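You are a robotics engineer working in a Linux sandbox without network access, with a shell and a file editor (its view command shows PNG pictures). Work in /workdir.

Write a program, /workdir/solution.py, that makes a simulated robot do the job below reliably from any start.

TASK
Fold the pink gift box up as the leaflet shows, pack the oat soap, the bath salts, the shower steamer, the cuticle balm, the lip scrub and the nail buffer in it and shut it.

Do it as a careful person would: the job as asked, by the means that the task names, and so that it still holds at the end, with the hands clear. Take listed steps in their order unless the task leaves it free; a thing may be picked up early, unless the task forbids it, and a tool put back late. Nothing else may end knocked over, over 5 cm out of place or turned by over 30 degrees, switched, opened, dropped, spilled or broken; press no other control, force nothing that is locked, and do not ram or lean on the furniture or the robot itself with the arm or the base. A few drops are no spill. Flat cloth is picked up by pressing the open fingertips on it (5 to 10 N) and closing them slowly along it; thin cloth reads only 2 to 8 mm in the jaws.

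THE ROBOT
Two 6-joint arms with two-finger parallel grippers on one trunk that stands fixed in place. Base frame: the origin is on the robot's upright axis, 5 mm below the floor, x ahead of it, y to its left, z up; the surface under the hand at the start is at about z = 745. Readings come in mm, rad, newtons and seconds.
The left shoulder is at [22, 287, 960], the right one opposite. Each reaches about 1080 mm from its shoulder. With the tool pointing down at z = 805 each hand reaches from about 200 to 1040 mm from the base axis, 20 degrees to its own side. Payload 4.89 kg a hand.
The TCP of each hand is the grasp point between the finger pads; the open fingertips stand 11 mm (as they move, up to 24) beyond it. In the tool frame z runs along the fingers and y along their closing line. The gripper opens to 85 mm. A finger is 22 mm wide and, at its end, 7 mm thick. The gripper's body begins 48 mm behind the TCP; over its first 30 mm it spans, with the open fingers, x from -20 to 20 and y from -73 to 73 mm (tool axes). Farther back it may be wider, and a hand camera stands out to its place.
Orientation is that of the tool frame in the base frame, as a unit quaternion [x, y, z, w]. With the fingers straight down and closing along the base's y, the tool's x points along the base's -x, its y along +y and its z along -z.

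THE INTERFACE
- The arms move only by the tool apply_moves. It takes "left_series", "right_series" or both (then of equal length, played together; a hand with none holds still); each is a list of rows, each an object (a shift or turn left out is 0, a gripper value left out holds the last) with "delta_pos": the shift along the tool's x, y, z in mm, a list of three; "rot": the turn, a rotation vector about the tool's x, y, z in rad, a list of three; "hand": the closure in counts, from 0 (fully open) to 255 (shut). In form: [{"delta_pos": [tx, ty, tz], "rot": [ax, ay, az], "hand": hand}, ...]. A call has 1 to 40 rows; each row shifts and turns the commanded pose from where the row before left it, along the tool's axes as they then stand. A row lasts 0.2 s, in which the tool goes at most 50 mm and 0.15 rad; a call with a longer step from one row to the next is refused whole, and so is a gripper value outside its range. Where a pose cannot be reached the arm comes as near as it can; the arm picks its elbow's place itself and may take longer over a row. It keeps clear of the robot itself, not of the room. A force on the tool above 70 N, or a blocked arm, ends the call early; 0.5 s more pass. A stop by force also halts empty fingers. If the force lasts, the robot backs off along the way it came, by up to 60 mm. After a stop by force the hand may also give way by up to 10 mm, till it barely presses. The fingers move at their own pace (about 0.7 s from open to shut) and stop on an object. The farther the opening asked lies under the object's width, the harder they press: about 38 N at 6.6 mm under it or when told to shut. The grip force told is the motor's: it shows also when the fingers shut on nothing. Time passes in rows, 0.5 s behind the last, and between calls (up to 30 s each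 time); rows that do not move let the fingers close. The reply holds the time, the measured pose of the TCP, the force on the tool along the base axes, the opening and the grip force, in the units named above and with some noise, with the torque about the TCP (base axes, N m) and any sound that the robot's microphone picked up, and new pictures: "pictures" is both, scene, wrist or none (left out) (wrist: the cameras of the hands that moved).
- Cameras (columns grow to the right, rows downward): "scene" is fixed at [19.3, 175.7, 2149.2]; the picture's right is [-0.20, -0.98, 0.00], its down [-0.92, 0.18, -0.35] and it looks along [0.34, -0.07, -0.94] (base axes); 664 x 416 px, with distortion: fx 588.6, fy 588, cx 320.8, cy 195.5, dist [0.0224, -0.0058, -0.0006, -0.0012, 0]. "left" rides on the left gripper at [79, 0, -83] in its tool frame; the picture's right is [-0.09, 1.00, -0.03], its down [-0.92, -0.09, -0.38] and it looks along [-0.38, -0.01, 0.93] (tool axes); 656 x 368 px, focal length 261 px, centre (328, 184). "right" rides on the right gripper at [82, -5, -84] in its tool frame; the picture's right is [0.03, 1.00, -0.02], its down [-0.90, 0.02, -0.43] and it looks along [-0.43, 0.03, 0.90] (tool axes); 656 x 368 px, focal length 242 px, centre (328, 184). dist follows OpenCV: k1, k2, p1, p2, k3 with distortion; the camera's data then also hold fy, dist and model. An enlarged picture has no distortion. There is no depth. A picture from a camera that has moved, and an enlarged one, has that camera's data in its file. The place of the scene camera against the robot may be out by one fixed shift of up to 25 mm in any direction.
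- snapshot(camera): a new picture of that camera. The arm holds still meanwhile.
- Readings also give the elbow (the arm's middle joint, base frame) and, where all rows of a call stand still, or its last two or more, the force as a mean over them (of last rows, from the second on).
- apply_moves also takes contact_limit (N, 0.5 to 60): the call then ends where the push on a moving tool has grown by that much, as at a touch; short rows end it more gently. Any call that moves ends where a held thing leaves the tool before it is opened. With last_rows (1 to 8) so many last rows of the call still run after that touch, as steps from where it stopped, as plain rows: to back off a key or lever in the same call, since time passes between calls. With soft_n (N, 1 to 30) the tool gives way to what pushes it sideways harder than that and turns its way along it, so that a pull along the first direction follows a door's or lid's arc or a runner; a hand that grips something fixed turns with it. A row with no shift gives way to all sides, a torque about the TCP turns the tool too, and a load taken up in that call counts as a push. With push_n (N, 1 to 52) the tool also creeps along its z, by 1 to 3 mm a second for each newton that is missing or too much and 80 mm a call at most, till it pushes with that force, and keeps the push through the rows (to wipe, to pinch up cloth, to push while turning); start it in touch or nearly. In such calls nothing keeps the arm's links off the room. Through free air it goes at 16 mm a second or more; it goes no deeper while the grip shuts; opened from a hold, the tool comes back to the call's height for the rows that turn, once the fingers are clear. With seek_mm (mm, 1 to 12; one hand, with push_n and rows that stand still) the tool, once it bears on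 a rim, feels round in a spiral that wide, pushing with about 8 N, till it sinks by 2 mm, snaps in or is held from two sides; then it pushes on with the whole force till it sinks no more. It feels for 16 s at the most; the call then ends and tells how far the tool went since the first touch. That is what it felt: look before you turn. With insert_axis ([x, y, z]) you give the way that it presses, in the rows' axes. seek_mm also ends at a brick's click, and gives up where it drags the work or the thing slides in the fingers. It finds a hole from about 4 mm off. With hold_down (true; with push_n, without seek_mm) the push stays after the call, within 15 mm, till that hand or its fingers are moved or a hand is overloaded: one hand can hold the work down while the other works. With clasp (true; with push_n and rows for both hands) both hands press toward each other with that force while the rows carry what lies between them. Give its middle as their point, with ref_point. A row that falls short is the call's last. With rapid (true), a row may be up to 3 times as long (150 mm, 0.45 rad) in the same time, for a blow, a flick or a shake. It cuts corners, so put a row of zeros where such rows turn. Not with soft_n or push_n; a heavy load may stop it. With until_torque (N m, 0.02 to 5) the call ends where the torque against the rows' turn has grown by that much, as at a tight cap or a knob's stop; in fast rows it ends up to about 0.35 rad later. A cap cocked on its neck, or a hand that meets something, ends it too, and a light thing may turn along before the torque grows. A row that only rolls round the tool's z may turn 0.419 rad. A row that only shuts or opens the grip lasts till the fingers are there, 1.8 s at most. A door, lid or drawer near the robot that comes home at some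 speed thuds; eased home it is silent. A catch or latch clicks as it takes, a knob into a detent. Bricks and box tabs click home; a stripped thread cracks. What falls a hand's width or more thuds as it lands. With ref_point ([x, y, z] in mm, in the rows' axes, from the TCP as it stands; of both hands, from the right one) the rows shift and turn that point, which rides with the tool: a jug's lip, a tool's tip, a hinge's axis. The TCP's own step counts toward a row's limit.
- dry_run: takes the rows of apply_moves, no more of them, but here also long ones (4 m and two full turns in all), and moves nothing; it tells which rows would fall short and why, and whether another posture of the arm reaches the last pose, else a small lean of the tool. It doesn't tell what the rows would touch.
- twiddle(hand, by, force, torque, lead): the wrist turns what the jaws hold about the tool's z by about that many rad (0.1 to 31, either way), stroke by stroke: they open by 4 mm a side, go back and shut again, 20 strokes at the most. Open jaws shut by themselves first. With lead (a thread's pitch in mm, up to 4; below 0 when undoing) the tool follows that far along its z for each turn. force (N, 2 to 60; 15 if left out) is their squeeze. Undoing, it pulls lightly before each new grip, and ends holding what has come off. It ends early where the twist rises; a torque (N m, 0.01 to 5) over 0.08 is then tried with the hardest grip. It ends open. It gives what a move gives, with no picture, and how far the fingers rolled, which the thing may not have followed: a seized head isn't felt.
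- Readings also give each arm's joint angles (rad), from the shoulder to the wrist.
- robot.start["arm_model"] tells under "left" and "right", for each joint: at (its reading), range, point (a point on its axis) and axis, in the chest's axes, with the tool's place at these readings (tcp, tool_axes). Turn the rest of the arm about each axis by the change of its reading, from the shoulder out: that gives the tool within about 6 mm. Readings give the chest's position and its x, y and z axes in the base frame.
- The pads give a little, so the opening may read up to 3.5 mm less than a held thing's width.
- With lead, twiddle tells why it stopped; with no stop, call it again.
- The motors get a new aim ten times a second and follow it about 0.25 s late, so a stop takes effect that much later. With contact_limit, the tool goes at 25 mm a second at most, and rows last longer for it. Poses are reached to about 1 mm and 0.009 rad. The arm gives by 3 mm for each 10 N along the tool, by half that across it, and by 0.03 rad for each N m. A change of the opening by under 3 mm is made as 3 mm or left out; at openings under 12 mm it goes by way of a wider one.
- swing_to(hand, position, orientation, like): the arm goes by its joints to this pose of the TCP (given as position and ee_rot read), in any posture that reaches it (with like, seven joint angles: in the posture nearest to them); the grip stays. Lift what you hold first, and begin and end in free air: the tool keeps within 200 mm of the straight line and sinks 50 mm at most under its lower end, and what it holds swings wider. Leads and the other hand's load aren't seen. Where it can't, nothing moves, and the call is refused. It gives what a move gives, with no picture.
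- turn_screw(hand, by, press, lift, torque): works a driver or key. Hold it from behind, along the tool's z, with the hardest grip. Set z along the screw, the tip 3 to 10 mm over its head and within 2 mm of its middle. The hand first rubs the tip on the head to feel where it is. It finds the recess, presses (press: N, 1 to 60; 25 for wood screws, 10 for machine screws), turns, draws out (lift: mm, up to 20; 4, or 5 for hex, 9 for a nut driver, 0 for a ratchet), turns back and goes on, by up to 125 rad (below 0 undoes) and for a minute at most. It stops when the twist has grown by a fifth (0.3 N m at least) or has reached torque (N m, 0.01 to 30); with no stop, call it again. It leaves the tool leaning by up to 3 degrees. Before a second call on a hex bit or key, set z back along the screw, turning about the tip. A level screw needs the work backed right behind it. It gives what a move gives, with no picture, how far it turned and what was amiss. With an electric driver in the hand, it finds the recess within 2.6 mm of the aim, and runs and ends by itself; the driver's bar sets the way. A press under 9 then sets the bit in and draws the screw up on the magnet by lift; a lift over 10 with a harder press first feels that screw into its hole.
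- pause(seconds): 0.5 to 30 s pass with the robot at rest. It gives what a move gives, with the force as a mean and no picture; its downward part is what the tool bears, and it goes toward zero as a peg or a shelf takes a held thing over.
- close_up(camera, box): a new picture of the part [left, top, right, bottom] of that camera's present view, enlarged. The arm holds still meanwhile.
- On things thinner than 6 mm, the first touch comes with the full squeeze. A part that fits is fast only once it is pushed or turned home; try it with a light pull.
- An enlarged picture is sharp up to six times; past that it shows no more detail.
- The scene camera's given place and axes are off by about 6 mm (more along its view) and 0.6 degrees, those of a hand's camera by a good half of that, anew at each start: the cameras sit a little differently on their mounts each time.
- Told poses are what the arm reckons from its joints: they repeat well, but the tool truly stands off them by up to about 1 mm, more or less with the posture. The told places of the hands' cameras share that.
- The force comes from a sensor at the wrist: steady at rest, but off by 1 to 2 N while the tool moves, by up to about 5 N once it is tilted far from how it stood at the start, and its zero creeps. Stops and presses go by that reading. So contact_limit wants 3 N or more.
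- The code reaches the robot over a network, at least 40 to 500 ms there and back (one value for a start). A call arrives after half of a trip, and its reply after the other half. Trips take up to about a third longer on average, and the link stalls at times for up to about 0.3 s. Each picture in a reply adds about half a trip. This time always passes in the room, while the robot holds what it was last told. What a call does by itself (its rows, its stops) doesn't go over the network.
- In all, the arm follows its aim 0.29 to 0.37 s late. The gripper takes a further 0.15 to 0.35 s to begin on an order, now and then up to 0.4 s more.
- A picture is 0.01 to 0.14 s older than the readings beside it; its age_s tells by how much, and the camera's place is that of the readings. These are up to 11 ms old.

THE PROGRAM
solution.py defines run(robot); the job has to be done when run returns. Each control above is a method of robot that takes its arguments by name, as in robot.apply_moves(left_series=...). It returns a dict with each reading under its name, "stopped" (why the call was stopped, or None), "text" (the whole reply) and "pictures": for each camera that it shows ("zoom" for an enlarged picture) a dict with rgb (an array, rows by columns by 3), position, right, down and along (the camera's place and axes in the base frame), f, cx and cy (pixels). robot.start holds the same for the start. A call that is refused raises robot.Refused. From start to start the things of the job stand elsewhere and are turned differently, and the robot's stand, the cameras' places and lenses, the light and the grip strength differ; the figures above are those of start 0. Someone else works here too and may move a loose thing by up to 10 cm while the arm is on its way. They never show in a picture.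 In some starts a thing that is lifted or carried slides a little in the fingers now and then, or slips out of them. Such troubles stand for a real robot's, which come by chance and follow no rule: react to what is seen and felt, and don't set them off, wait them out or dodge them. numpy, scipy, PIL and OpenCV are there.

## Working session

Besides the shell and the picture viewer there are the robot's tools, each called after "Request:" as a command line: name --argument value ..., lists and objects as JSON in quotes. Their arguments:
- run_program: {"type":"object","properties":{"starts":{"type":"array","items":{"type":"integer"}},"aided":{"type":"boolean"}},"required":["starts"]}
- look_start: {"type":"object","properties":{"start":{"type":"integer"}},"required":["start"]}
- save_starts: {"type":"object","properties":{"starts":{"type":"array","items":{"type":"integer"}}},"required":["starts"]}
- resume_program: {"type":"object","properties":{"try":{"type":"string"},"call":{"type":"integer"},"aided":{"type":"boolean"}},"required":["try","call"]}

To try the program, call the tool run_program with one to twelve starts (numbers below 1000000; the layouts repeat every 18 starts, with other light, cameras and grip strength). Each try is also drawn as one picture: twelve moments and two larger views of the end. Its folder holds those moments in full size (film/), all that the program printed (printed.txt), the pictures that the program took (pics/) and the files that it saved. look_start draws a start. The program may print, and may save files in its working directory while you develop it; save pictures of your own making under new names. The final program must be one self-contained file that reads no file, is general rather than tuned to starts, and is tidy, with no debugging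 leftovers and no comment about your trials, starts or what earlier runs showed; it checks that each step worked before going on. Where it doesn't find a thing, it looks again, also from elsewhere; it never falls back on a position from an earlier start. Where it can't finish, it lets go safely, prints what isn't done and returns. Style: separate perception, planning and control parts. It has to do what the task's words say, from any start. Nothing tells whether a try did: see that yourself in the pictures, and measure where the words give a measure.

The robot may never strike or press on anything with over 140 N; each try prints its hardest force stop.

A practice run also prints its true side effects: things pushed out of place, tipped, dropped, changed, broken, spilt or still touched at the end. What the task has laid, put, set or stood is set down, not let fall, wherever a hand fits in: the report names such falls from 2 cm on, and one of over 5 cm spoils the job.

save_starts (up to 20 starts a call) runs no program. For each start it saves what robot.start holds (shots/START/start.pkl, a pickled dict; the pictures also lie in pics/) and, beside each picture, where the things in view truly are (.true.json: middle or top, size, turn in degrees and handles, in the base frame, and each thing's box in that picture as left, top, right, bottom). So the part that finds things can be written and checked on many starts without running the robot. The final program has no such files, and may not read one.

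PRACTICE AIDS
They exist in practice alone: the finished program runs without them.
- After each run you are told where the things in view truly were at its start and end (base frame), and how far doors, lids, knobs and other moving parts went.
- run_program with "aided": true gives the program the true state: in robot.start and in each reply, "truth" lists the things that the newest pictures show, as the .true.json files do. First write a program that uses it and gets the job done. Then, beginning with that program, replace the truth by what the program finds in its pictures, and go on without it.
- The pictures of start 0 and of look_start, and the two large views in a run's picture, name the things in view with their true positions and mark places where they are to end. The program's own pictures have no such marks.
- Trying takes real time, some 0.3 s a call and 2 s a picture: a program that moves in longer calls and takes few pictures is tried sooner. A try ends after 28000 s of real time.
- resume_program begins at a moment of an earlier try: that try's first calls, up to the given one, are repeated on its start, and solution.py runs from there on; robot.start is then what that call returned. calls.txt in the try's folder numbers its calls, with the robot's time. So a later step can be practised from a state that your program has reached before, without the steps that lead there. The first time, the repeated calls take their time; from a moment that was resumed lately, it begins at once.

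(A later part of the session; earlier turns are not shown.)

```bash
cd /workdir && wc -l src/*.py && cat src/e_control.py
```

```text
  268 src/a_model.py
  334 src/b_perception.py
  227 src/c_motions.py
  451 src/d_planning.py
  341 src/e_control.py
  413 src/f_job.py
   95 src/z_dev.py
 2129 total
# ========================================================================= control

GIVE = vec(0.15, 0.15, 0.3)         # how far the arm gives for each newton, along the tool's axes
MOST_ROWS = 40
STANDOFF = 6.0                      # a fingertip comes down so far from where it starts to feel for an edge
HOVER = 0.25                        # and keeps so far over the table's height as felt through the card
ROLLED_WALL = 7.1                   # the jaws read less than this on the fully rolled front wall


class Setback(Failure):
    """A motion did not go as planned; it is worth looking and trying again."""


def nearest_on_line(start, goal, point):
    way = goal.p - start.p
    return Pose(start.p + way * ((point - start.p) @ way) / max(way @ way, 1e-9), goal.R)


class Arms:
    """Both arms, with the poses that they were last told to keep."""

    def __init__(self, robot):
        self.robot, self.reading = robot, robot.start
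        self.aim = {hand: self.pose(hand) for hand in HANDS}
        self.asked_gap = dict.fromkeys(HANDS, OPEN)
        self.clicks = 0

    def pose(self, hand):
        return Pose(vec(*self.reading[f"{hand}_position"]),
                    Rotation.from_quat(self.reading[f"{hand}_ee_rot"]).as_matrix())

    def force(self, hand):
        return vec(*self.reading[f"{hand}_ft_force"])

    def gap(self, hand):
        return self.reading[f"{hand}_finger_gap"]

    def holds(self, hand):
        return self.asked_gap[hand] == 0 and self.gap(hand) > 12

    def picture(self, hand):
        return self.robot.snapshot(camera=hand)["pictures"][hand]

    def wait(self, seconds):
        self.reading = self.robot.pause(seconds=seconds)

    def move(self, paths, step=45, swing=8.4, rest=0, limit=None):
        """Follow the paths and rest some rows. With a limit, tell whether such a push ended the move."""
        tracks = {hand: track + track[-1:] * rest for hand, track in waypoints(self.aim, paths, step, swing).items()}
        hitches = 0
        while any(tracks.values()):
            starts = dict(self.aim)
            stopped = self._send({hand: track[:MOST_ROWS] for hand, track in tracks.items()}, limit)
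            done = MOST_ROWS
            if stopped:
                self._take_up_again(tracks)
                harmless = "held thing" in stopped or any(f"({hand} hand)" in stopped for hand in {*HANDS} - {*tracks})
                if limit and "as was asked" in stopped:
                    for hand, track in tracks.items():
                        self.aim[hand] = nearest_on_line(starts[hand], track[-1], self.aim[hand].p)
                    return True
                hitches += 1
                if not harmless or hitches > 4:
                    raise Setback(stopped)
                row = re.search(r"row (\d+)", stopped)
                done = int(row[1]) - 1 if row else min(MOST_ROWS, *map(len, tracks.values())) - 1
            tracks = {hand: track[done:] for hand, track in tracks.items()}
        self._check_arrival(paths)
        return False

    def _check_arrival(self, hands):
        """A row out of reach leaves the arm keeping another pose than it was told."""
        def astray(hand):
            offsets = [self.pose(hand).point(at) - self.aim[hand].point(at) for at in ((0, 0, 0), CAMERA)]
            return np.linalg.norm(offsets, axis=1).max() > 4 + 0.7 * np.linalg.norm(self.force(hand))

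        if any(map(astray, hands)):
            self.wait(0.5)
        short = {hand: self.pose(hand) for hand in hands if astray(hand)}
        if short:
            self.aim.update(short)
            raise Setback("an arm fell short of its goal")

    def _send(self, tracks, limit):
        arguments = {"contact_limit": limit} if limit else {}
        for hand, track in tracks.items():
            arguments[f"{hand}_series"] = [self._row(hand, pose) for pose in track]
        self.reading = self.robot.apply_moves(**arguments)
        self.clicks += self.reading["text"].count("click")
        return self.reading["stopped"]

    def _row(self, hand, pose):
        """The step to a pose, rounded as the robot would round it, so that no error adds up unnoticed."""
        aim = self.aim[hand]
        shift, by = ((pose.p - aim.p) @ aim.R).round(1), Rotation.from_matrix(aim.R.T @ pose.R).as_rotvec().round(3)
        row, gap = {"delta_pos": shift.tolist(), "rot": by.tolist()}, aim.gap
        if pose.gap not in (None, gap):
            gap = self.asked_gap[hand] = pose.gap
            row["hand"] = round(255 * (1 - gap / OPEN))
        self.aim[hand] = Pose(aim.p + aim.R @ shift, aim.R @ turn(np.degrees(by)), gap)
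        return row

    def _take_up_again(self, moved):
        """A stop makes both arms keep their measured poses, so a hand that pressed has to press anew."""
        before, self.aim = self.aim, {hand: self.pose(hand) for hand in HANDS}
        for hand in HANDS:
            if hand not in moved and np.linalg.norm(before[hand].p - self.aim[hand].p) > 2:
                self.move({hand: [before[hand]]}, step=3)


class Hand:
    """One hand at work on the box, with poses and forces in the box's frame."""

    def __init__(self, arms, box, way):
        self.arms, self.box, self.way, self.name = arms, box, way, way.hand
        self.zero = arms.force(self.name)

    def in_base(self, pose):
        return self.box.pose(self.way.pose(pose))

    def move(self, *poses, **how):
        return self.arms.move({self.name: [self.in_base(pose) for pose in poses]}, **how)

    def ease(self, *poses):
        """Go slowly where nothing should be in the way."""
        if self.move(*poses, limit=7):
            raise Setback(f"the {self.name} hand met something")

    def force(self):
        return (self.arms.force(self.name) - self.zero) @ self.box.axes

    def beyond(self, pose):
        """From that pose to where the hand is."""
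        return self.box.local(self.arms.pose(self.name).p) - pose.p

    def touch(self, pose, spare):
        """Feel for a surface, slowly within `spare` of the pose's height; gives how far over that it lies."""
        if not (self.move(pose.raised(spare), limit=7) or self.move(pose.raised(-spare - 4), step=1.8, limit=4)):
            raise Setback(f"the {self.name} hand felt nothing under it")
        return self.beyond(pose)[2]

    def press(self, pose, force):
        """From a pose in touch, press straight down with that force."""
        for gain in (1, 1.5, 1.5):
            excess = self.force() - (0, 0, force)
            if np.linalg.norm(excess) < 0.2 * force:
                break
            pose = pose.shifted(pose.R @ (gain * GIVE * (excess @ pose.R)))
            self.move(pose, step=3)


def feel_card(hand, motion):
    """The table's height, felt through the card: close to the shoulder the arm judders on the bare table."""
    flat = motion.on_edge(36, 0, CARD)
    hand.move(flat.raised(12), flat.raised(3), step=25)
    for depth in range(1, 5):
        hand.move(flat.raised(-depth), step=1)
        if hand.force()[2] > 3.5:
            height = hand.beyond(flat)[2]
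            hand.move(flat.raised(12))
            if height > 3:
                break
            return height
    raise Setback("the card does not lie on the table")


def push_edge(hand, motion, push, hover):
    """Bring the fingertip, hovering at that height, against the card's edge till it pushes hard enough to lift it."""
    z, touches, down, farthest = hover + 1.4, 0, 0, max(10, push + 12)
    hand.move(motion.on_edge(push - STANDOFF, 0, z), motion.on_edge(push - 2, 0, z), step=2)
    while push < farthest and touches < 5:
        excess = hand.beyond(motion.on_edge(push, 0, hover))[2]
        z += 0.35 * (down - 0.5) if down > 1.5 else -0.7 * excess
        hand.move(motion.on_edge(push, 0, z), step=2.4)
        ahead, down = hand.force() @ motion.outward, hand.force()[2]
        if ahead > motion.force - 1.2:
            return push, z
        touches += ahead > 4
        push += np.clip((motion.force - ahead) / 3, 0.7, 2)
    return (push, z) if touches > 2 else None


def follow_edge(hand, motion, push, z):
    """Carry the edge along its arc at an even push; tells whether it stayed on the finger far enough."""
    for start, end in zip(motion.stages, motion.stages[1:]):
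        outward = motion.on_edge(0, start, 0).p - motion.on_edge(1, start, 0).p
        more = np.clip((motion.force - hand.force() @ outward) / 4, -1.5, 1.5) if start else 0
        shares = np.linspace(0, 1, 2 + max(1, int((end - start) / 6)))[1:]
        hand.move(*[motion.on_edge(push + more * s, start + (end - start) * s, z) for s in shares],
                  step=2.4 + start / 20)
        push += more
        carried = np.linalg.norm(hand.force()) > 2.5 and hand.force() @ outward > 1.5
        if not carried:
            break
    else:
        hand.arms.wait(motion.dwell)
    hand.move(motion.on_edge(push - 15, end, z))
    return carried or start >= motion.enough


def lift_edge(hand, motion):
    """Lift a flat panel by its edge; gives how far that edge lay from where it was expected."""
    hand.move(motion.on_edge(-9, 0, 14), rest=2)
    hand.zero = hand.arms.force(hand.name)
    start, hover = -5.0, feel_card(hand, motion) + HOVER
    for _ in range(8):
        hand.move(motion.on_edge(start - STANDOFF - 2, 0, 12), motion.on_edge(start - STANDOFF, 0, hover + 3), step=25)
        pushing = push_edge(hand, motion, start, hover)
        if pushing:
            offset = hand.beyond(motion.on_edge(0, 0, 0))
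            if follow_edge(hand, motion, *pushing):
                return motion.outward * (offset @ motion.outward) + (0, 0, max(offset[2], -1))
            start = -2 - offset @ motion.outward
        else:
            start, hover = max(start - 4, -12), hover - 0.15
    raise Setback("the card's edge kept slipping off the finger")


def fold_flap(hand, flap, start, dwell):
    if start < 8:
        flap = flap._replace(hinge=flap.hinge + lift_edge(hand, flap))
    hand.move(*flap.nearing(), step=25, rest=1)
    hand.move(*flap.folding(), rest=2)
    if dwell:
        hand.arms.wait(dwell)
    hand.move(*flap.leaving())


def turn_ear(hand, fork):
    hand.ease(fork.at(fork.start, 50))
    hand.move(fork.at(fork.start, 5), rest=1)
    hand.move(*fork.turning(fork.start, OVERFOLD))
    hand.arms.wait(14)
    hand.move(*fork.turning(OVERFOLD, 90))
    hand.move(fork.at(90, 20), fork.at(90, 20).raised(55))


def pinch_wall(hand, pinch, place=None):
    """Take a side wall, which sets it upright; tip the tray or slide the box by it, and let go."""
    hand.ease(pinch.at(36))
    hand.move(pinch.at(8), rest=1)
    hand.move(pinch.at(0), rest=3)
    if pinch.tipping:
        hand.move(*pinch.tipped(), rest=5)
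        hand.move(*pinch.tipped()[::-1])
    if place:
        hand.box = place
        hand.move(pinch.at(0), step=15, swing=3)
    hand.move(pinch.at(36), rest=1)
    hand.move(pinch.at(36).raised(65))


def roll_front(hand, roll):
    def follow(legs):
        for leg in legs:
            hand.move(*leg, step=6, swing=4.6, rest=1)
            if np.linalg.norm(hand.force()) > 28:
                raise Setback("the front wall jammed")

    hand.move(*roll.raising(), step=15)
    follow(roll.rolling())
    for _ in range(4):
        follow(roll.pinching())
        if hand.arms.gap(hand.name) < ROLLED_WALL:
            break
    hand.move(roll.leaving(15), rest=3)
    hand.move(roll.leaving(80))
    latch_front(hand, roll)


def latch_front(hand, roll):
    """Press on the wall's top, harder each time, till both tabs of the inner wall have clicked home."""
    hand.move(roll.latching().raised(22), rest=3)
    resting = roll.latching().raised(hand.touch(roll.latching(), 3))
    for force in (12, 25, 45):
        hand.press(resting, force)
        hand.move(resting)
        if hand.arms.clicks >= 2:
            break
    hand.move(roll.latching().raised(30))


def take_hold(hand, pick, kind):
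    """Feel the ground on both sides of a thing and grip it; gives the pose that it was gripped in."""
    hand.move(pick.raised(60))
    for gap in (pick.gap, pick.gap - 8):
        hand.move(pick.raised(35).opened(gap))
        ground = hand.touch(pick.raised(FINGER * abs(pick.R[2, 0]) - GRIP_HEIGHT).opened(gap), 6)
        if ground <= 6:
            break
    else:
        raise Setback("a finger came down on something")
    grip = pick.raised(ground).opened(gap)
    hand.move(grip, step=5)
    hand.move(grip.opened(0), rest=2)
    if not 0.8 * kind.height < hand.arms.gap(hand.name) < 1.25 * kind.width:
        hand.move(grip, rest=2)
        raise Setback("the grip was amiss")
    return grip


def put_down(hand, put, back):
    """Lower the held thing a little way back from its place, move it there just over the ground and let go."""
    for distance in (6, 16, 26):
        entry = put.shifted(distance * back).opened(0)
        hand.move(entry.raised(35), step=15)
        if not hand.arms.holds(hand.name):
            raise Setback("the thing slipped out")
        ground = hand.touch(entry, 5)
        if ground < 14:
            hand.move(entry.raised(ground + 1.5), put.raised(ground + 1).opened(0), step=4)
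            hand.move(put.raised(ground + 1).opened(hand.arms.gap(hand.name) + 10), rest=2)
            hand.move(put.raised(70).opened(None), step=20)
            return
        hand.move(entry.raised(35), step=15)
    raise Setback("the thing came down on something")


def push_box(hand, push):
    _, beside, *stroke = push.poses()
    hand.ease(beside)
    hand.move(*stroke, step=5)


def shut_lid(hand, shut):
    guide = Hand(hand.arms, hand.box, Way(OTHER[hand.name], shut))
    rim = guide.touch(shut.guide(30), 3)
    guide.move(shut.guide(30, 2.8).raised(rim), step=2)
    hand.move(*shut.raising(), step=25)
    hand.move(shut.raising()[-1], *shut.swinging(), step=15)
    for angle, tilt in shut.tucking():
        hand.arms.move({hand.name: [hand.in_base(shut.on_lid(angle))],
                        guide.name: [guide.in_base(shut.guide(tilt, 2.8).raised(rim))]}, swing=4.6)
    guide.move(shut.guide(26).shifted((0, -3, 3)), shut.guide(26).shifted((0, -50, 30)))
    for angle in (83, 88, 90):
        hand.move(shut.on_lid(angle), step=4)
        if np.linalg.norm(hand.force()) > 12:
            break
    hand.arms.wait(12)
    hand.move(shut.on_lid(90).raised(60), step=15)
```

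```bash
cd /workdir && cat src/f_job.py
```

```text
# ============================================================================= job

TRIES = 4
BASE = Box.flat(0, 0, 0, 0)                 # for a hand that works in the base frame
OVER_THINGS = 40 + GRIP_HEIGHT              # the fingertips' heights while they carry a thing
OVER_WALLS = RIM + 14 + GRIP_HEIGHT
GATE = -HALF_Y - 55                         # from here, before the front wall, a thing is lifted over it


class Bench:
    """The arms at the table, and what is known of the box and of the things round it."""

    def __init__(self, robot):
        self.arms = Arms(robot)
        self.mounts = {hand: np.zeros(6) for hand in HANDS}
        self.box = Box.flat(550.0, 200.0, 742.0, 0.0)
        self.room = Room.around(self.box)
        self.things = {}                    # those still to be packed
        self.packed = []                    # the rims of the others, in the box's frame
        self.grip = None                    # the pose in which the last thing was taken
        self.busy = set()
        self.failed = []                    # the plans that went wrong

    def travel(self, hand, goal, height=None):
        """Take a hand over everything, or at that height, to a pose; the other hand makes way if it is free."""
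        level = self.room.level + height if height else max(self.box.bounds()[1][2], self.room.level + RIM) + 25
        other = OTHER[hand]
        for last_try in (False, False, True):
            path, clearance = route(self.room, hand, self.arms.aim[hand], goal, level, self.arms.pose(other))
            if clearance < AMPLE and not self.busy:
                self.busy = {hand}
                self.park(other)
                self.busy = set()
                path, clearance = route(self.room, hand, self.arms.aim[hand], goal, level, self.arms.pose(other))
            if clearance <= 0:
                raise Setback(f"the {hand} hand has no free way")
            try:
                return self.arms.move({hand: path}, rest=1)
            except Setback:
                if last_try:
                    raise

    def park(self, hand):
        if np.linalg.norm(self.arms.aim[hand].p - self.room.rest(hand).p) > 20:
            self.travel(hand, self.room.rest(hand))

    def hands_up(self):
        """Let go, and lift the hands off the box, the higher one first."""
        self.busy = set()
        for hand in sorted(HANDS, key=lambda name: -self.arms.aim[name].p[2]):
            aim = self.arms.aim[hand]
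            lacking = self.room.level + RIM + 15 - aim.point()[2]
            if lacking > 10:
                self.arms.move({hand: [aim.raised(lacking)]}, step=20)

    def view(self, hand):
        return View(hand, self.arms.picture(hand), self.mounts[hand], self.box)

    def look(self, hand, target, height, yaw=0, pitch=12):
        self.travel(hand, viewpoint(self.room, hand, target, height, yaw, pitch).opened(0))
        return self.view(hand)

    def find_blank(self):
        level = self.room.level
        self.arms.move({hand: [aim.raised(max(0, level + 370 - aim.p[2])).opened(0)]
                        for hand, aim in self.arms.aim.items()})
        self.arms.move({hand: [self.room.rest(hand)] for hand in HANDS})
        for x, y in ((550, 200), (400, 200), (720, 200), (550, 0), (550, 400)):
            view = self.look("left", vec(x, y, level), 500)
            box = search_box(view, Box.flat(x, y, level, 0), 350, range(-60, 61, 3))
            fit = fit_outline([view], box, {"x": 30, "y": 30, "z": 10, "yaw": 5})
            if fit.good:
                self.box, self.room = fit.box, Room.around(fit.box)
                return view
        raise Failure("the blank is not in sight")

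    def survey(self):
        """Find the blank and the things, feel the table's level and learn how the cameras sit."""
        first = self.find_blank()
        self.perform(Task([Way(hand, Probe()) for hand in HANDS]), self.feel_level)
        for _ in range(TRIES):
            middle = self.box.point((0, 60, 0))
            views = [self.look("left", middle, 360, yaw) for yaw in (-80, 0, 80)]
            views += [self.look("right", self.box.point((-30, -60, 0)), 360, yaw) for yaw in (90, 0, -50)]
            box = search_box(views[1], self.box, 130, range(-30, 31, 2))
            fit = fit_outline(views, box, {"x": 30, "y": 30, "yaw": 5}, self.mounts)
            if fit.good and fit.share > 0.85:
                break
        else:
            raise Failure("the views of the blank do not agree")
        self.box, self.mounts = fit.box, fit.mounts
        views.append(first)
        self.room = Room.around(self.box)._replace(near=near_edge(views, self.box), far=free_depth(views, self.box))
        self.look_for(list(KINDS))

    def feel_level(self, hand, probe):
        self.box["z"] += hand.touch(probe.at(0), 14) - CARD
        self.room = Room.around(self.box)

    def look_for(self, names):
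        """Find these things, which lie beside the box or have fallen into it, from one place after another."""
        found = {}
        self.park("left")
        for shift in ((0, 0), (-90, 0), None, (90, 0), (0, 180), (0, -180)):
            known = [thing.top for thing in (found or self.things).values()] or [self.box.origin - (0, 350, 0)]
            target = vec(*np.mean(known, axis=0)[:2] + shift, self.room.level) if shift else self.box.origin
            views = [self.look("right", target + aside, 380, yaw)
                     for aside, yaw in (((70, 0, 0), 90), ((0, -70, 0), 0))]
            for name, thing in find_things(views, list(KINDS), target, self.room.level + BOARD, 240).items():
                if name in names:
                    found[name] = max(thing, found.get(name, thing), key=lambda t: t.score)
            if len(found) == len(names):
                self.things = found
                self.room = self.room._replace(things=np.array([thing.top for thing in found.values()]))
                return
        raise Failure(f"not in sight: {', '.join(sorted({*names} - {*found}))}")

    def sight(self, thing, radius=25):
        """The thing as the right hand's camera shows it now, if it is near the expected place."""
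        level = thing.top[2] - thing.kind.height
        return find_things([self.view("right")], [thing.name], thing.top, level, radius, 0.4).get(thing.name)

    def inspect(self, y=0, **sought):
        """Look at the box from above its spine, to renew its place and folds; `sought` folds may lie in a range."""
        for aside, height, yaw in ((0, 340, 0), (0, 380, -60), (-60, 440, 40)):
            target = self.box.point((aside, y, 0))
            self.park("right")
            view = self.look("left", target, height, self.box["yaw"] + yaw, 17)
            fit = locate(view, self.box, sought)
            if fit.good:
                moved, self.box = np.linalg.norm(fit.box.origin - self.box.origin), fit.box
                if moved < 30:
                    return
        raise Failure("the box is not to be made out")

    def confirm(self, hand, strict=False):
        """Make sure, from where that hand is, that the box has not been moved, or else only a little."""
        rocked = self.box["floor"] > 0
        fit = fit_outline([self.view(hand)], self.box, {"x": 6, "y": 6, "yaw": 1.5, "floor": 5 if rocked else 0.1})
        shifted = fit.good and np.linalg.norm(fit.box.origin - self.box.origin) > 6
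        if fit.share < 0.4 or (strict and shifted):
            raise Setback("the box is not where it was")
        if shifted or (fit.good and rocked):
            self.box = fit.box

    def plan(self, task):
        return plan_task(self.room, self.box, shunning(task, self.failed))

    def perform(self, task, work, check=False):
        """Have one hand hold the box down, if the task asks for it, and the other do the work."""
        way, hold, margin = plan = self.plan(task)
        holder = OTHER[way.hand]
        if margin < -AMPLE:
            raise Failure("the hands have no room")
        try:
            if hold:
                self.travel(holder, self.box.pose(hold.pose.raised(RIM + 15 + 3 * self.box["back wall"])))
                self.busy.add(holder)
                if hold.force:
                    self.hold_down(Hand(self.arms, self.box, Way(holder, None)), hold)
            else:
                self.park(holder)
            self.travel(way.hand, self.box.pose(way.poses()[0]))
            self.busy.add(way.hand)
            if check:
                self.confirm(way.hand)
            work(Hand(self.arms, self.box, way), way.motion)
        except Setback:
            self.failed.append(plan)
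            self.arms.move({way.hand: [self.arms.aim[way.hand].opened(20)]}, rest=2)
            raise
        finally:
            self.hands_up()

    def hold_down(self, hand, hold):
        height = hand.touch(hold.pose, 3)
        if height > 5:
            raise Setback(f"the {hand.name} hand came down on something")
        hand.press(hold.pose.raised(height), hold.force)
        if hold.pose.point()[1] > HALF_Y:
            self.box = self.box.but(LID_FLAT)


class Job(Bench):
    """The steps of the job; each one looks at its result and tries again if need be."""

    def attempt(self, task, work):
        """Do a task once, sliding the box first if it is out of reach; tells whether all went as planned."""
        try:
            if self.plan(task).margin < 0:
                self.make_room([task])
            self.perform(task, work, check=True)
            return True
        except Setback as setback:
            print(f"setback: {setback}")
            return False

    def make_room(self, tasks):
        standing = [side for side in SIDES if self.box[f"{side} wall"] > 75]
        for _ in range(2):
            place = plan_place(self.room, self.box, tasks) if standing else self.box
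            if place != self.box:
                self.slide(place, standing)
            if np.linalg.norm(place.origin - self.box.origin) < 10 and abs(place["yaw"] - self.box["yaw"]) < 4:
                return

    def slide(self, place, sides, holds=()):
        ways = [way._replace(cost=way.cost - comfort(self.room, way.hand, way.poses(), [place]).min())
                for way in pinch_task(sides, (0, -45, 45)).ways]
        try:
            self.perform(Task(ways, holds), partial(pinch_wall, place=place), check=True)
            self.box = place
        except Setback as setback:
            print(f"setback: {setback}")
        self.inspect()

    def pull_free(self, side):
        """Draw the blank out from under the things' board, while the other hand keeps that in place."""
        for _ in range(TRIES):
            self.slide(off_board(self.room, self.box), [side], board_holds(self.box, self.things.values()))
            self.look_for(list(self.things))
            if self.room.apart(self.box) > BOARD_RIM + 8:
                return
        raise Failure("the board lies on the blank")

    def fold(self, name, wanted, plan, y=0, along=()):
        """Fold a panel till it rests between the wanted angles; `plan` gives the task and the work for a try."""
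        for _ in range(TRIES):
            before = self.box
            done = self.attempt(*plan(self.box[name]))
            self.box = self.box.but({key: before[key] for key in LID_FLAT})
            if done:
                self.box = self.box.but({name: np.mean(wanted), **dict(along)})
            self.inspect(y, **{name: (-40, 0) if "ear" in name else (0, wanted[1])})
            if wanted[0] <= self.box[name] <= wanted[1]:
                return
        raise Failure(f"the {name} rests at {self.box[name]:.0f} degrees")

    def fold_sides(self):
        def ease(side):
            ear = self.box.point((SIDES[side] * (HALF_X + HEIGHT / 2), -HALF_Y - HEIGHT / 2, 0))
            return self.plan(wall_task(side)).margin + min(*np.linalg.norm(self.room.things - ear, axis=1), 90)

        first, second = sorted(SIDES, key=ease, reverse=True)
        try:
            self.fold_side(first)
        except Failure as reason:
            print(f"setback: {reason}")
            first, second = second, first
            self.fold_side(first)
        if self.room.apart(self.box) < BOARD_RIM / 2:
            self.pull_free(first)
        ears = [ear_task(*ear) for ear in itertools.product(SIDES, ENDS)]
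        self.make_room([wall_task(second), front_task(), roll_task(), *ears])
        self.fold_side(second)

    def fold_side(self, side):
        self.fold(f"{side} wall", (86, 100), lambda start: (wall_task(side), partial(fold_flap, start=start, dwell=18)),
                  along={f"{side} {end} ear": SPLAY for end in ENDS})

    def fold_ears(self, end):
        for side in ("far", "near"):
            self.fold(f"{side} {end} ear", (60, 120), lambda start: (ear_task(side, end, start), turn_ear), 70 * ENDS[end])

    def square_sides(self):
        for side in SIDES:
            self.fold(f"{side} wall", (87, 92.5), lambda start: (pinch_task([side], [-50]), pinch_wall))

    def fold_front(self):
        self.fold("front wall", (29, 55), lambda start: (front_task(start), lift_edge))
        for earlier in range(TRIES):
            self.square_sides()
            self.attempt(roll_task(creased=earlier > 0), roll_front)
            if self.arms.clicks:
                self.box = self.box.but(LATCHED)
                self.inspect()
                return
            self.inspect(-60, **{"front wall": (20, 90), "wall top": (0, 90), "inner wall": (0, 90)})
        raise Failure("the inner wall did not click home")

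    def fold_back(self):
        self.make_room([tip_task(), wing_task("near"), wing_task("far"), tuck_task(), pack_task(), shut_task()])
        self.fold("back wall", (10, 34), lambda start: (tip_task(), pinch_wall), 200)

    def fold_lid_flaps(self):
        for side in ("far", "near"):
            self.fold(f"{side} wing", (87, 101),
                      lambda start: (wing_task(side), partial(fold_flap, start=start, dwell=12)), 220)
        self.fold("tuck flap", (60, 82), lambda start: (tuck_task(), partial(fold_flap, start=start, dwell=2 * (start > 8))), 220)

    def transfer(self, name):
        others = [thing for thing in self.things.values() if thing.name != name]
        return plan_transfer(self.room, self.box, self.things[name], others, self.packed)

    def pack_thing(self, name):
        """Take a thing to its slot, looking at it before the grip, in the grip and where it is set down."""
        hand, pick = Hand(self.arms, BASE, Way("right", None)), self.transfer(name).pick
        self.travel("right", pick.shifted(-75 * pick.R[:, 2]), OVER_WALLS)
        thing = self.sight(self.things[name])
        if not thing:
            raise Setback("it is not where it was")
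        self.things[name] = thing
        pick, put, *_ = self.transfer(name)
        self.grip = take_hold(hand, pick, thing.kind)
        if np.linalg.norm((self.sight(thing, 45) or thing).top - thing.top) > 11:
            hand.move(self.grip, rest=2)
            raise Setback("it was gripped by its end")
        hand.move(self.grip.raised(34).opened(0), step=12)
        if not self.arms.holds("right"):
            raise Setback("it slipped out")
        self.carry_in(hand, put.opened(0))
        put_down(hand, put, -self.box.axes[:, 0])
        meant = thing._replace(top=self.box.point(next_slot(self.packed, thing) + (0, 0, thing.kind.height)))
        self.things[name] = self.sight(meant) or meant
        if self.things[name] is meant:
            raise Setback("it is not where it was put")

    def carry_in(self, hand, put):
        """Carry the held thing low up to the tray, make sure of the tray's place and lift the thing over its wall."""
        gate = put.shifted((GATE - self.box.local(put.p)[1]) * self.box.axes[:, 1])
        height = OVER_THINGS if self.box.local(self.grip.p)[1] < GATE else OVER_WALLS
        self.travel("right", gate.raised(height - GRIP_HEIGHT), height)
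        self.confirm("left", strict=True)
        hand.move(gate.raised(OVER_WALLS - GRIP_HEIGHT), put.raised(OVER_WALLS - GRIP_HEIGHT), put.raised(35), step=35)

    def put_back(self):
        if self.arms.holds("right"):
            self.travel("right", self.grip.raised(35).opened(0), OVER_WALLS)
            put_down(Hand(self.arms, BASE, Way("right", None)), self.grip, np.zeros(3))

    def tick_off(self, set_down):
        """Count as packed what was just set down well in the tray, and what lies there out of the fingers' reach."""
        for name, thing in list(self.things.items()):
            rim = self.box.local(thing.rim()[0])
            astray = np.linalg.norm((rim.mean(axis=0) - next_slot(self.packed, thing))[:2])
            tidy = name == set_down and clear_of_flaps(rim) and (astray < 12 or len(self.things) == 1)
            if in_tray(self.box, thing) and (tidy or self.transfer(name).free == 0):
                self.packed.append(rim)
                del self.things[name]

    def pack(self):
        self.look_for(list(KINDS))
        setbacks = dict.fromkeys(KINDS, 0)
        for _ in range(len(KINDS) + 2 * TRIES):
            name = max(self.things, key=lambda n: (100 * in_tray(self.box, self.things[n])
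                                                   + self.transfer(n).score - 15 * setbacks[n]))
            try:
                self.pack_thing(name)
                self.tick_off(name)
            except Setback as setback:
                print(f"setback with the {name}: {setback}")
                setbacks[name] += 1
                self.put_back()
                self.hands_up()
                self.inspect()
                self.look_for(list(self.things))
                self.tick_off(None)
            if not self.things:
                return
        raise Failure(f"not packed: {', '.join(self.things)}")

    def shut(self):
        self.inspect(60)
        for _ in range(TRIES):
            if self.attempt(shut_task(self.box["lid"]), shut_lid):
                self.box = self.box.but({"back wall": 90, "lid": 90, "tuck flap": 90})
            self.inspect(200, **{"back wall": (10, 90), "lid": (0, 90), "tuck flap": (0, 90)})
            if self.box["back wall"] + self.box["lid"] > 174:
                return
        raise Failure("the lid springs open")

    def push_back(self):
        for _ in range(TRIES):
            corners = self.box.point([(-HALF_X, y, 0) for y in (-HALF_Y, HALF_Y)])
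            overhang = -self.room.inside(corners).min()
            if overhang < 0:
                return
            self.attempt(push_task(overhang + 15), push_box)
            self.inspect()
        raise Failure("the box hangs over the table's edge")

    def steps(self):
        return [("find the blank and the things", self.survey),
                ("fold the side walls up", self.fold_sides),
                ("turn the front ears in", partial(self.fold_ears, "front")),
                ("fold the front wall over the ears", self.fold_front),
                ("turn the back ears in", partial(self.fold_ears, "back")),
                ("fold the back wall", self.fold_back),
                ("fold the lid's wings and tuck flap", self.fold_lid_flaps),
                ("pack the things", self.pack),
                ("shut the lid", self.shut),
                ("leave the box well on the table", self.push_back)]

    def withdraw(self):
        self.put_back()
        self.hands_up()
        for hand in HANDS:
            self.park(hand)


def run(robot):
    job = Job(robot)
    steps = job.steps()
    try:
        while steps:
            steps[0][1]()
            print(f"done: {steps.pop(0)[0]}")
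    except (Failure, robot.Refused) as reason:
        print(f"not done, because {reason}: {'; '.join(name for name, _ in steps)}")
    try:
        job.withdraw()
    except (Failure, robot.Refused) as reason:
        print(f"the hands stay where they are, because {reason}")
```

```bash
cd /workdir && cat src/c_motions.py
```

```text
# =============================================================== planning: motions
# Each motion is a set of tool poses in the box's frame; poses() lists the ones
# that decide about reach and room, beginning with the one it starts from.

class Probe:
    """The shut fingertips feel for the middle of the floor."""

    @staticmethod
    def at(z):
        return tool((0, 0, z), rz(0), gap=0)

    def poses(self):
        return [self.at(25), self.at(0)]


class Flap(NamedTuple):
    """The side of one finger lifts a flap's edge a little by friction, the other finger steps in lower
    and lifts it on. Then the shut fingers get under the flap and lay it over."""
    hinge: np.ndarray
    outward: np.ndarray
    depth: float
    end: float
    force, dwell, enough = 6.2, 1, 28
    stages = (0, 5.5, 7, 9, 17, 28)

    def on_edge(self, push, angle, z):
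        gap, half, sense = 20, 17, np.sign(-self.outward[0] * self.hinge[1]) or 1
        roll, yaw = np.interp(angle, (5.5, 7), (1, -6)), np.interp(angle, (7, 9), (4, -4))
        out = (self.depth - push) * cos(angle) + half * abs(sin(yaw))
        z += (self.depth - push) * sin(angle) + half * sin(roll)
        rotation = rz(bearing(-self.outward) + sense * yaw) @ rx(sense * roll) @ ry(1.2)
        return tool(self.hinge + out * self.outward + (0, 0, z), rotation, (-FINGER, 0, tip_reach(gap)), gap)

    def at(self, out, z):
        return tool(self.hinge + out * self.outward + (0, 0, z), rz(bearing(-self.outward)), (-FINGER, 0, TIP), 0)

    def nearing(self):
        return [self.at(self.depth + 12, 12), self.at(self.depth + 9, 4)]

    def folding(self):
        edge, radius, half = self.depth - 3, self.depth - FINGER, CARD / 2
        under = [self.at(edge + 5, 0.7), self.at(edge, 1), self.at(edge, 2)]
        up = [self.at(edge * cos(a), edge * sin(a) - 3 - 0.03 * a) for a in range(15, 56, 10)]
        over = [self.at(radius * cos(a) + half * sin(a), radius * sin(a) + half * (1 - cos(a)))
                for a in np.linspace(75, self.end, 6)]
        return under + up + over

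    def leaving(self):
        radius = self.depth - FINGER
        return [self.at(-radius / 2, radius), self.at(10, self.depth + 12)]

    def poses(self):
        return [self.on_edge(-9, 0, 80), self.on_edge(-12, 0, 0), self.on_edge(0, self.enough, 0),
                self.folding()[-1], *self.leaving()]


class FrontLift(NamedTuple):
    """The side of one finger lifts the front panels a little by friction on their side edge. The other
    finger, which is farther from the crease and so has the edge higher on its side, lifts them on."""
    outward: np.ndarray
    end: float
    force, dwell = 6.8, 6

    @property
    def enough(self):
        return self.end - 20

    @property
    def stages(self):
        return [a for a in (0, 6, 8, 14, 22, 36, 56, 76) if a < self.end] + [self.end]

    def on_edge(self, push, angle, z):
        sx, gap = self.outward[0], 20
        yaw = np.interp(angle, (6, 8, 22, 36), (4, -4, -4, 3))
        back, lower = np.interp(angle, (6, 7), (2.1, 0)), np.interp(angle, (0, 7), (0, 3.7))
        point = (sx * (92 - push + back), -HALF_Y - 95 * cos(angle), 96 * sin(angle) + z - lower)
        return tool(point, rz(yaw * sx) @ ry(-1.2 * sx), (sx * FINGER, -13.5, tip_reach(gap)), gap)

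    def poses(self):
        return [self.on_edge(-9, 0, 80)] + [self.on_edge(-12, a, 0) for a in (0, self.end / 2, self.end)]


class Fork(NamedTuple):
    """The barely open fingers straddle an ear and turn it about its upright crease."""
    sx: int
    sy: int
    start: float

    def at(self, angle, gap):
        along = vec(-self.sx * sin(angle), self.sy * cos(angle), 0)
        return tool(vec(self.sx * HALF_X, self.sy * 87, 25) + 50 * along, rz(bearing(-self.sx * along)), gap=gap)

    def turning(self, start, end):
        return [self.at(a, 5) for a in np.linspace(start, end, 2 + int(abs(end - start) / 18))]

    def poses(self):
        return [self.at(self.start, 50).raised(55), self.at(self.start, 50), *self.turning(self.start, OVERFOLD),
                self.at(90, 20).raised(55)]


class Pinch(NamedTuple):
    """The fingers take a standing side wall by its faces."""
    sx: int
    y: float
    tilt: float = 0.0
    tipping: float = 0.0

    def at(self, gap):
        return tool((self.sx * HALF_X, self.y, 18 + 0.14 * abs(self.tilt)), rx(self.tilt) @ rz(-90), gap=gap)

    def tipped(self):
        """The tray rolls back over the crease of the back wall, which slides in under it."""
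        grip, crease = self.at(0), vec(0, HALF_Y, CARD / 2)
        return [Pose(crease + rx(-a) @ (grip.p - crease) + (0, -2 * HALF_Y * (1 - cos(a)), min(a / 10, CARD)),
                     rx(-a) @ grip.R, 0) for a in np.arange(0, self.tipping + 1, 8)]

    def poses(self):
        return [self.at(36).raised(65), *self.tipped()]


class Roll(NamedTuple):
    """The fingers raise the front wall, press its top flat and pinch the inner wall in."""
    creased: bool

    @staticmethod
    def at(y, z, tilt, gap=0, finger=1):
        return tool((0, y - HALF_Y, z), rx(tilt), (0, finger * gap / 2, tip_reach(gap)), gap)

    def on_top(self, angle, press):
        out = CARD / 2 - press + 7 * sin(max(0, 35 - angle))
        return self.at(15 * sin(angle) - out * cos(angle), 52.5 + 15 * cos(angle) + out * sin(angle),
                       min(55, 90 - angle))

    def raising(self):
        arc = [self.at(-radius * cos(a), radius * sin(a), tilt)
               for a, radius, tilt in ((30, 87, 45), (45, 85, 55), (60, 78, 55), (75, 72, 55))]
        return [self.at(-115, 60, 45), self.at(-108, 28, 45), self.at(-85, 26, 45), *arc, self.on_top(0, 0)]

    def straddling(self):
        """Once creased, the inner wall no longer keeps the front wall up, so the outer finger has to."""
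        if not self.creased:
            return [self.at(32, 52.5, -3, 42), self.at(-5, 40, 10, 36, -1)]
        return [self.at(y, z, tilt, gap, -1) for y, z, tilt, gap in
                ((-10, 95, 20, 0), (-70, 80, 45, 42), (-70, 34, 45, 42), (-25, 34, 45, 42),
                 (-1.5, 40, 30, 42), (-1.5, 36, 10, 36))]

    def rolling(self):
        flat = [self.on_top(a, press) for a, press in ((20, 1), (35, 2), (55, 3), (72, 4), (90, 4))]
        down = [self.at(-1.5, z, tilt, gap, -1) for z, tilt, gap in ((30, 5, 32), (18, 0, 28))]
        return [flat] + [[pose] for pose in self.straddling() + down]

    def pinching(self):
        """The pads slide upward as they close, which lifts the inner wall's tabs over the floor."""
        return [[self.at(y, z, 0, gap, -1)] for y, z, gap in
                ((-1.5, 9, 26), (-1.5, 11, 21), (-1.5, 13, 16), (-1.5, 15, 12), (1, 16, 0), (1, 13, 0))]

    def leaving(self, z):
        return self.at(-8, z, 0, 20, -1)

    def latching(self):
        return self.at(6.5, RIM, 0)

    def poses(self):
        return [self.at(-115, 100, 45), *self.raising()[1::2], *[leg[-1] for leg in self.rolling()],
                self.leaving(9)]


class Shut(NamedTuple):
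    """One hand swings the lid over while the other's fingertip guides the tuck flap in."""
    start: float

    @staticmethod
    def at(y, z, tilt=25):
        return tool((0, y, z), rx(-tilt) @ rz(-90), (-FINGER, 0, TIP), 0)

    @staticmethod
    def guide(tilt, press=0):
        return tool((0, -HALF_Y - CARD / 2 + press * tilt / 120, RIM - press), rx(tilt) @ rz(90), (1, 0, TIP), 0)

    def raising(self):
        if self.start > 30:
            return [self.on_lid(self.start - 15).raised(30), self.on_lid(self.start - 15)]
        arc = [self.at(HALF_Y + 205 * cos(a), 205 * sin(a)) for a in (12, 25, 40, 60, 80, 90)]
        return [self.at(350, 140), self.at(350, 12), self.at(300, 12), *arc]

    def swinging(self):
        return [self.on_lid(a) for a in (10, 20, 30, 40, 50, 58) if a > self.start - 15]

    def tucking(self):
        """The lid's angles, and how far the guiding finger leans at each."""
        return [(a, tilt) for a, tilt in ((60, 20), (63, 12), (68, 10), (73, 14), (78, 26)) if a > self.start - 15]

    def on_lid(self, angle):
        return self.at(HALF_Y - 125 * sin(angle) + cos(angle), HEIGHT + 125 * cos(angle) + sin(angle),
                       min(38, 25 + angle / 4))

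    def poses(self):
        return self.raising() + self.swinging()[1::2]


class Push(NamedTuple):
    """The open fingers push the shut box away from the robot by its near wall."""
    distance: float

    @staticmethod
    def at(push):
        return tool((push - HALF_X, 0, 18), rz(0), (-FINGER, 0, tip_reach(60)), 60)

    def poses(self):
        return [self.at(-15).raised(RIM), self.at(-15), self.at(self.distance), self.at(self.distance - 15)]


ROWS = {-27: ("oat soap", "bath salts", "cuticle balm"), 31: ("nail buffer", "shower steamer", "lip scrub")}
ROW_END = 80.0          # beyond this the lid's wings come down
GRIP_HEIGHT = 7.0       # of the fingertips, over a thing's foot


class Carry(NamedTuple):
    """The hand, leaning about its closing line, sets things down in the tray."""
    tilt: float

    def at(self, foot, yaw, gap):
        return tool(foot + vec(0, 0, GRIP_HEIGHT), rz(yaw) @ ry(-self.tilt), (0, 0, tip_reach(gap)), gap)

    def poses(self):
        return [self.at(vec(x, y, 0), 0, 45) for x in (-60, 60) for y in ROWS]
```

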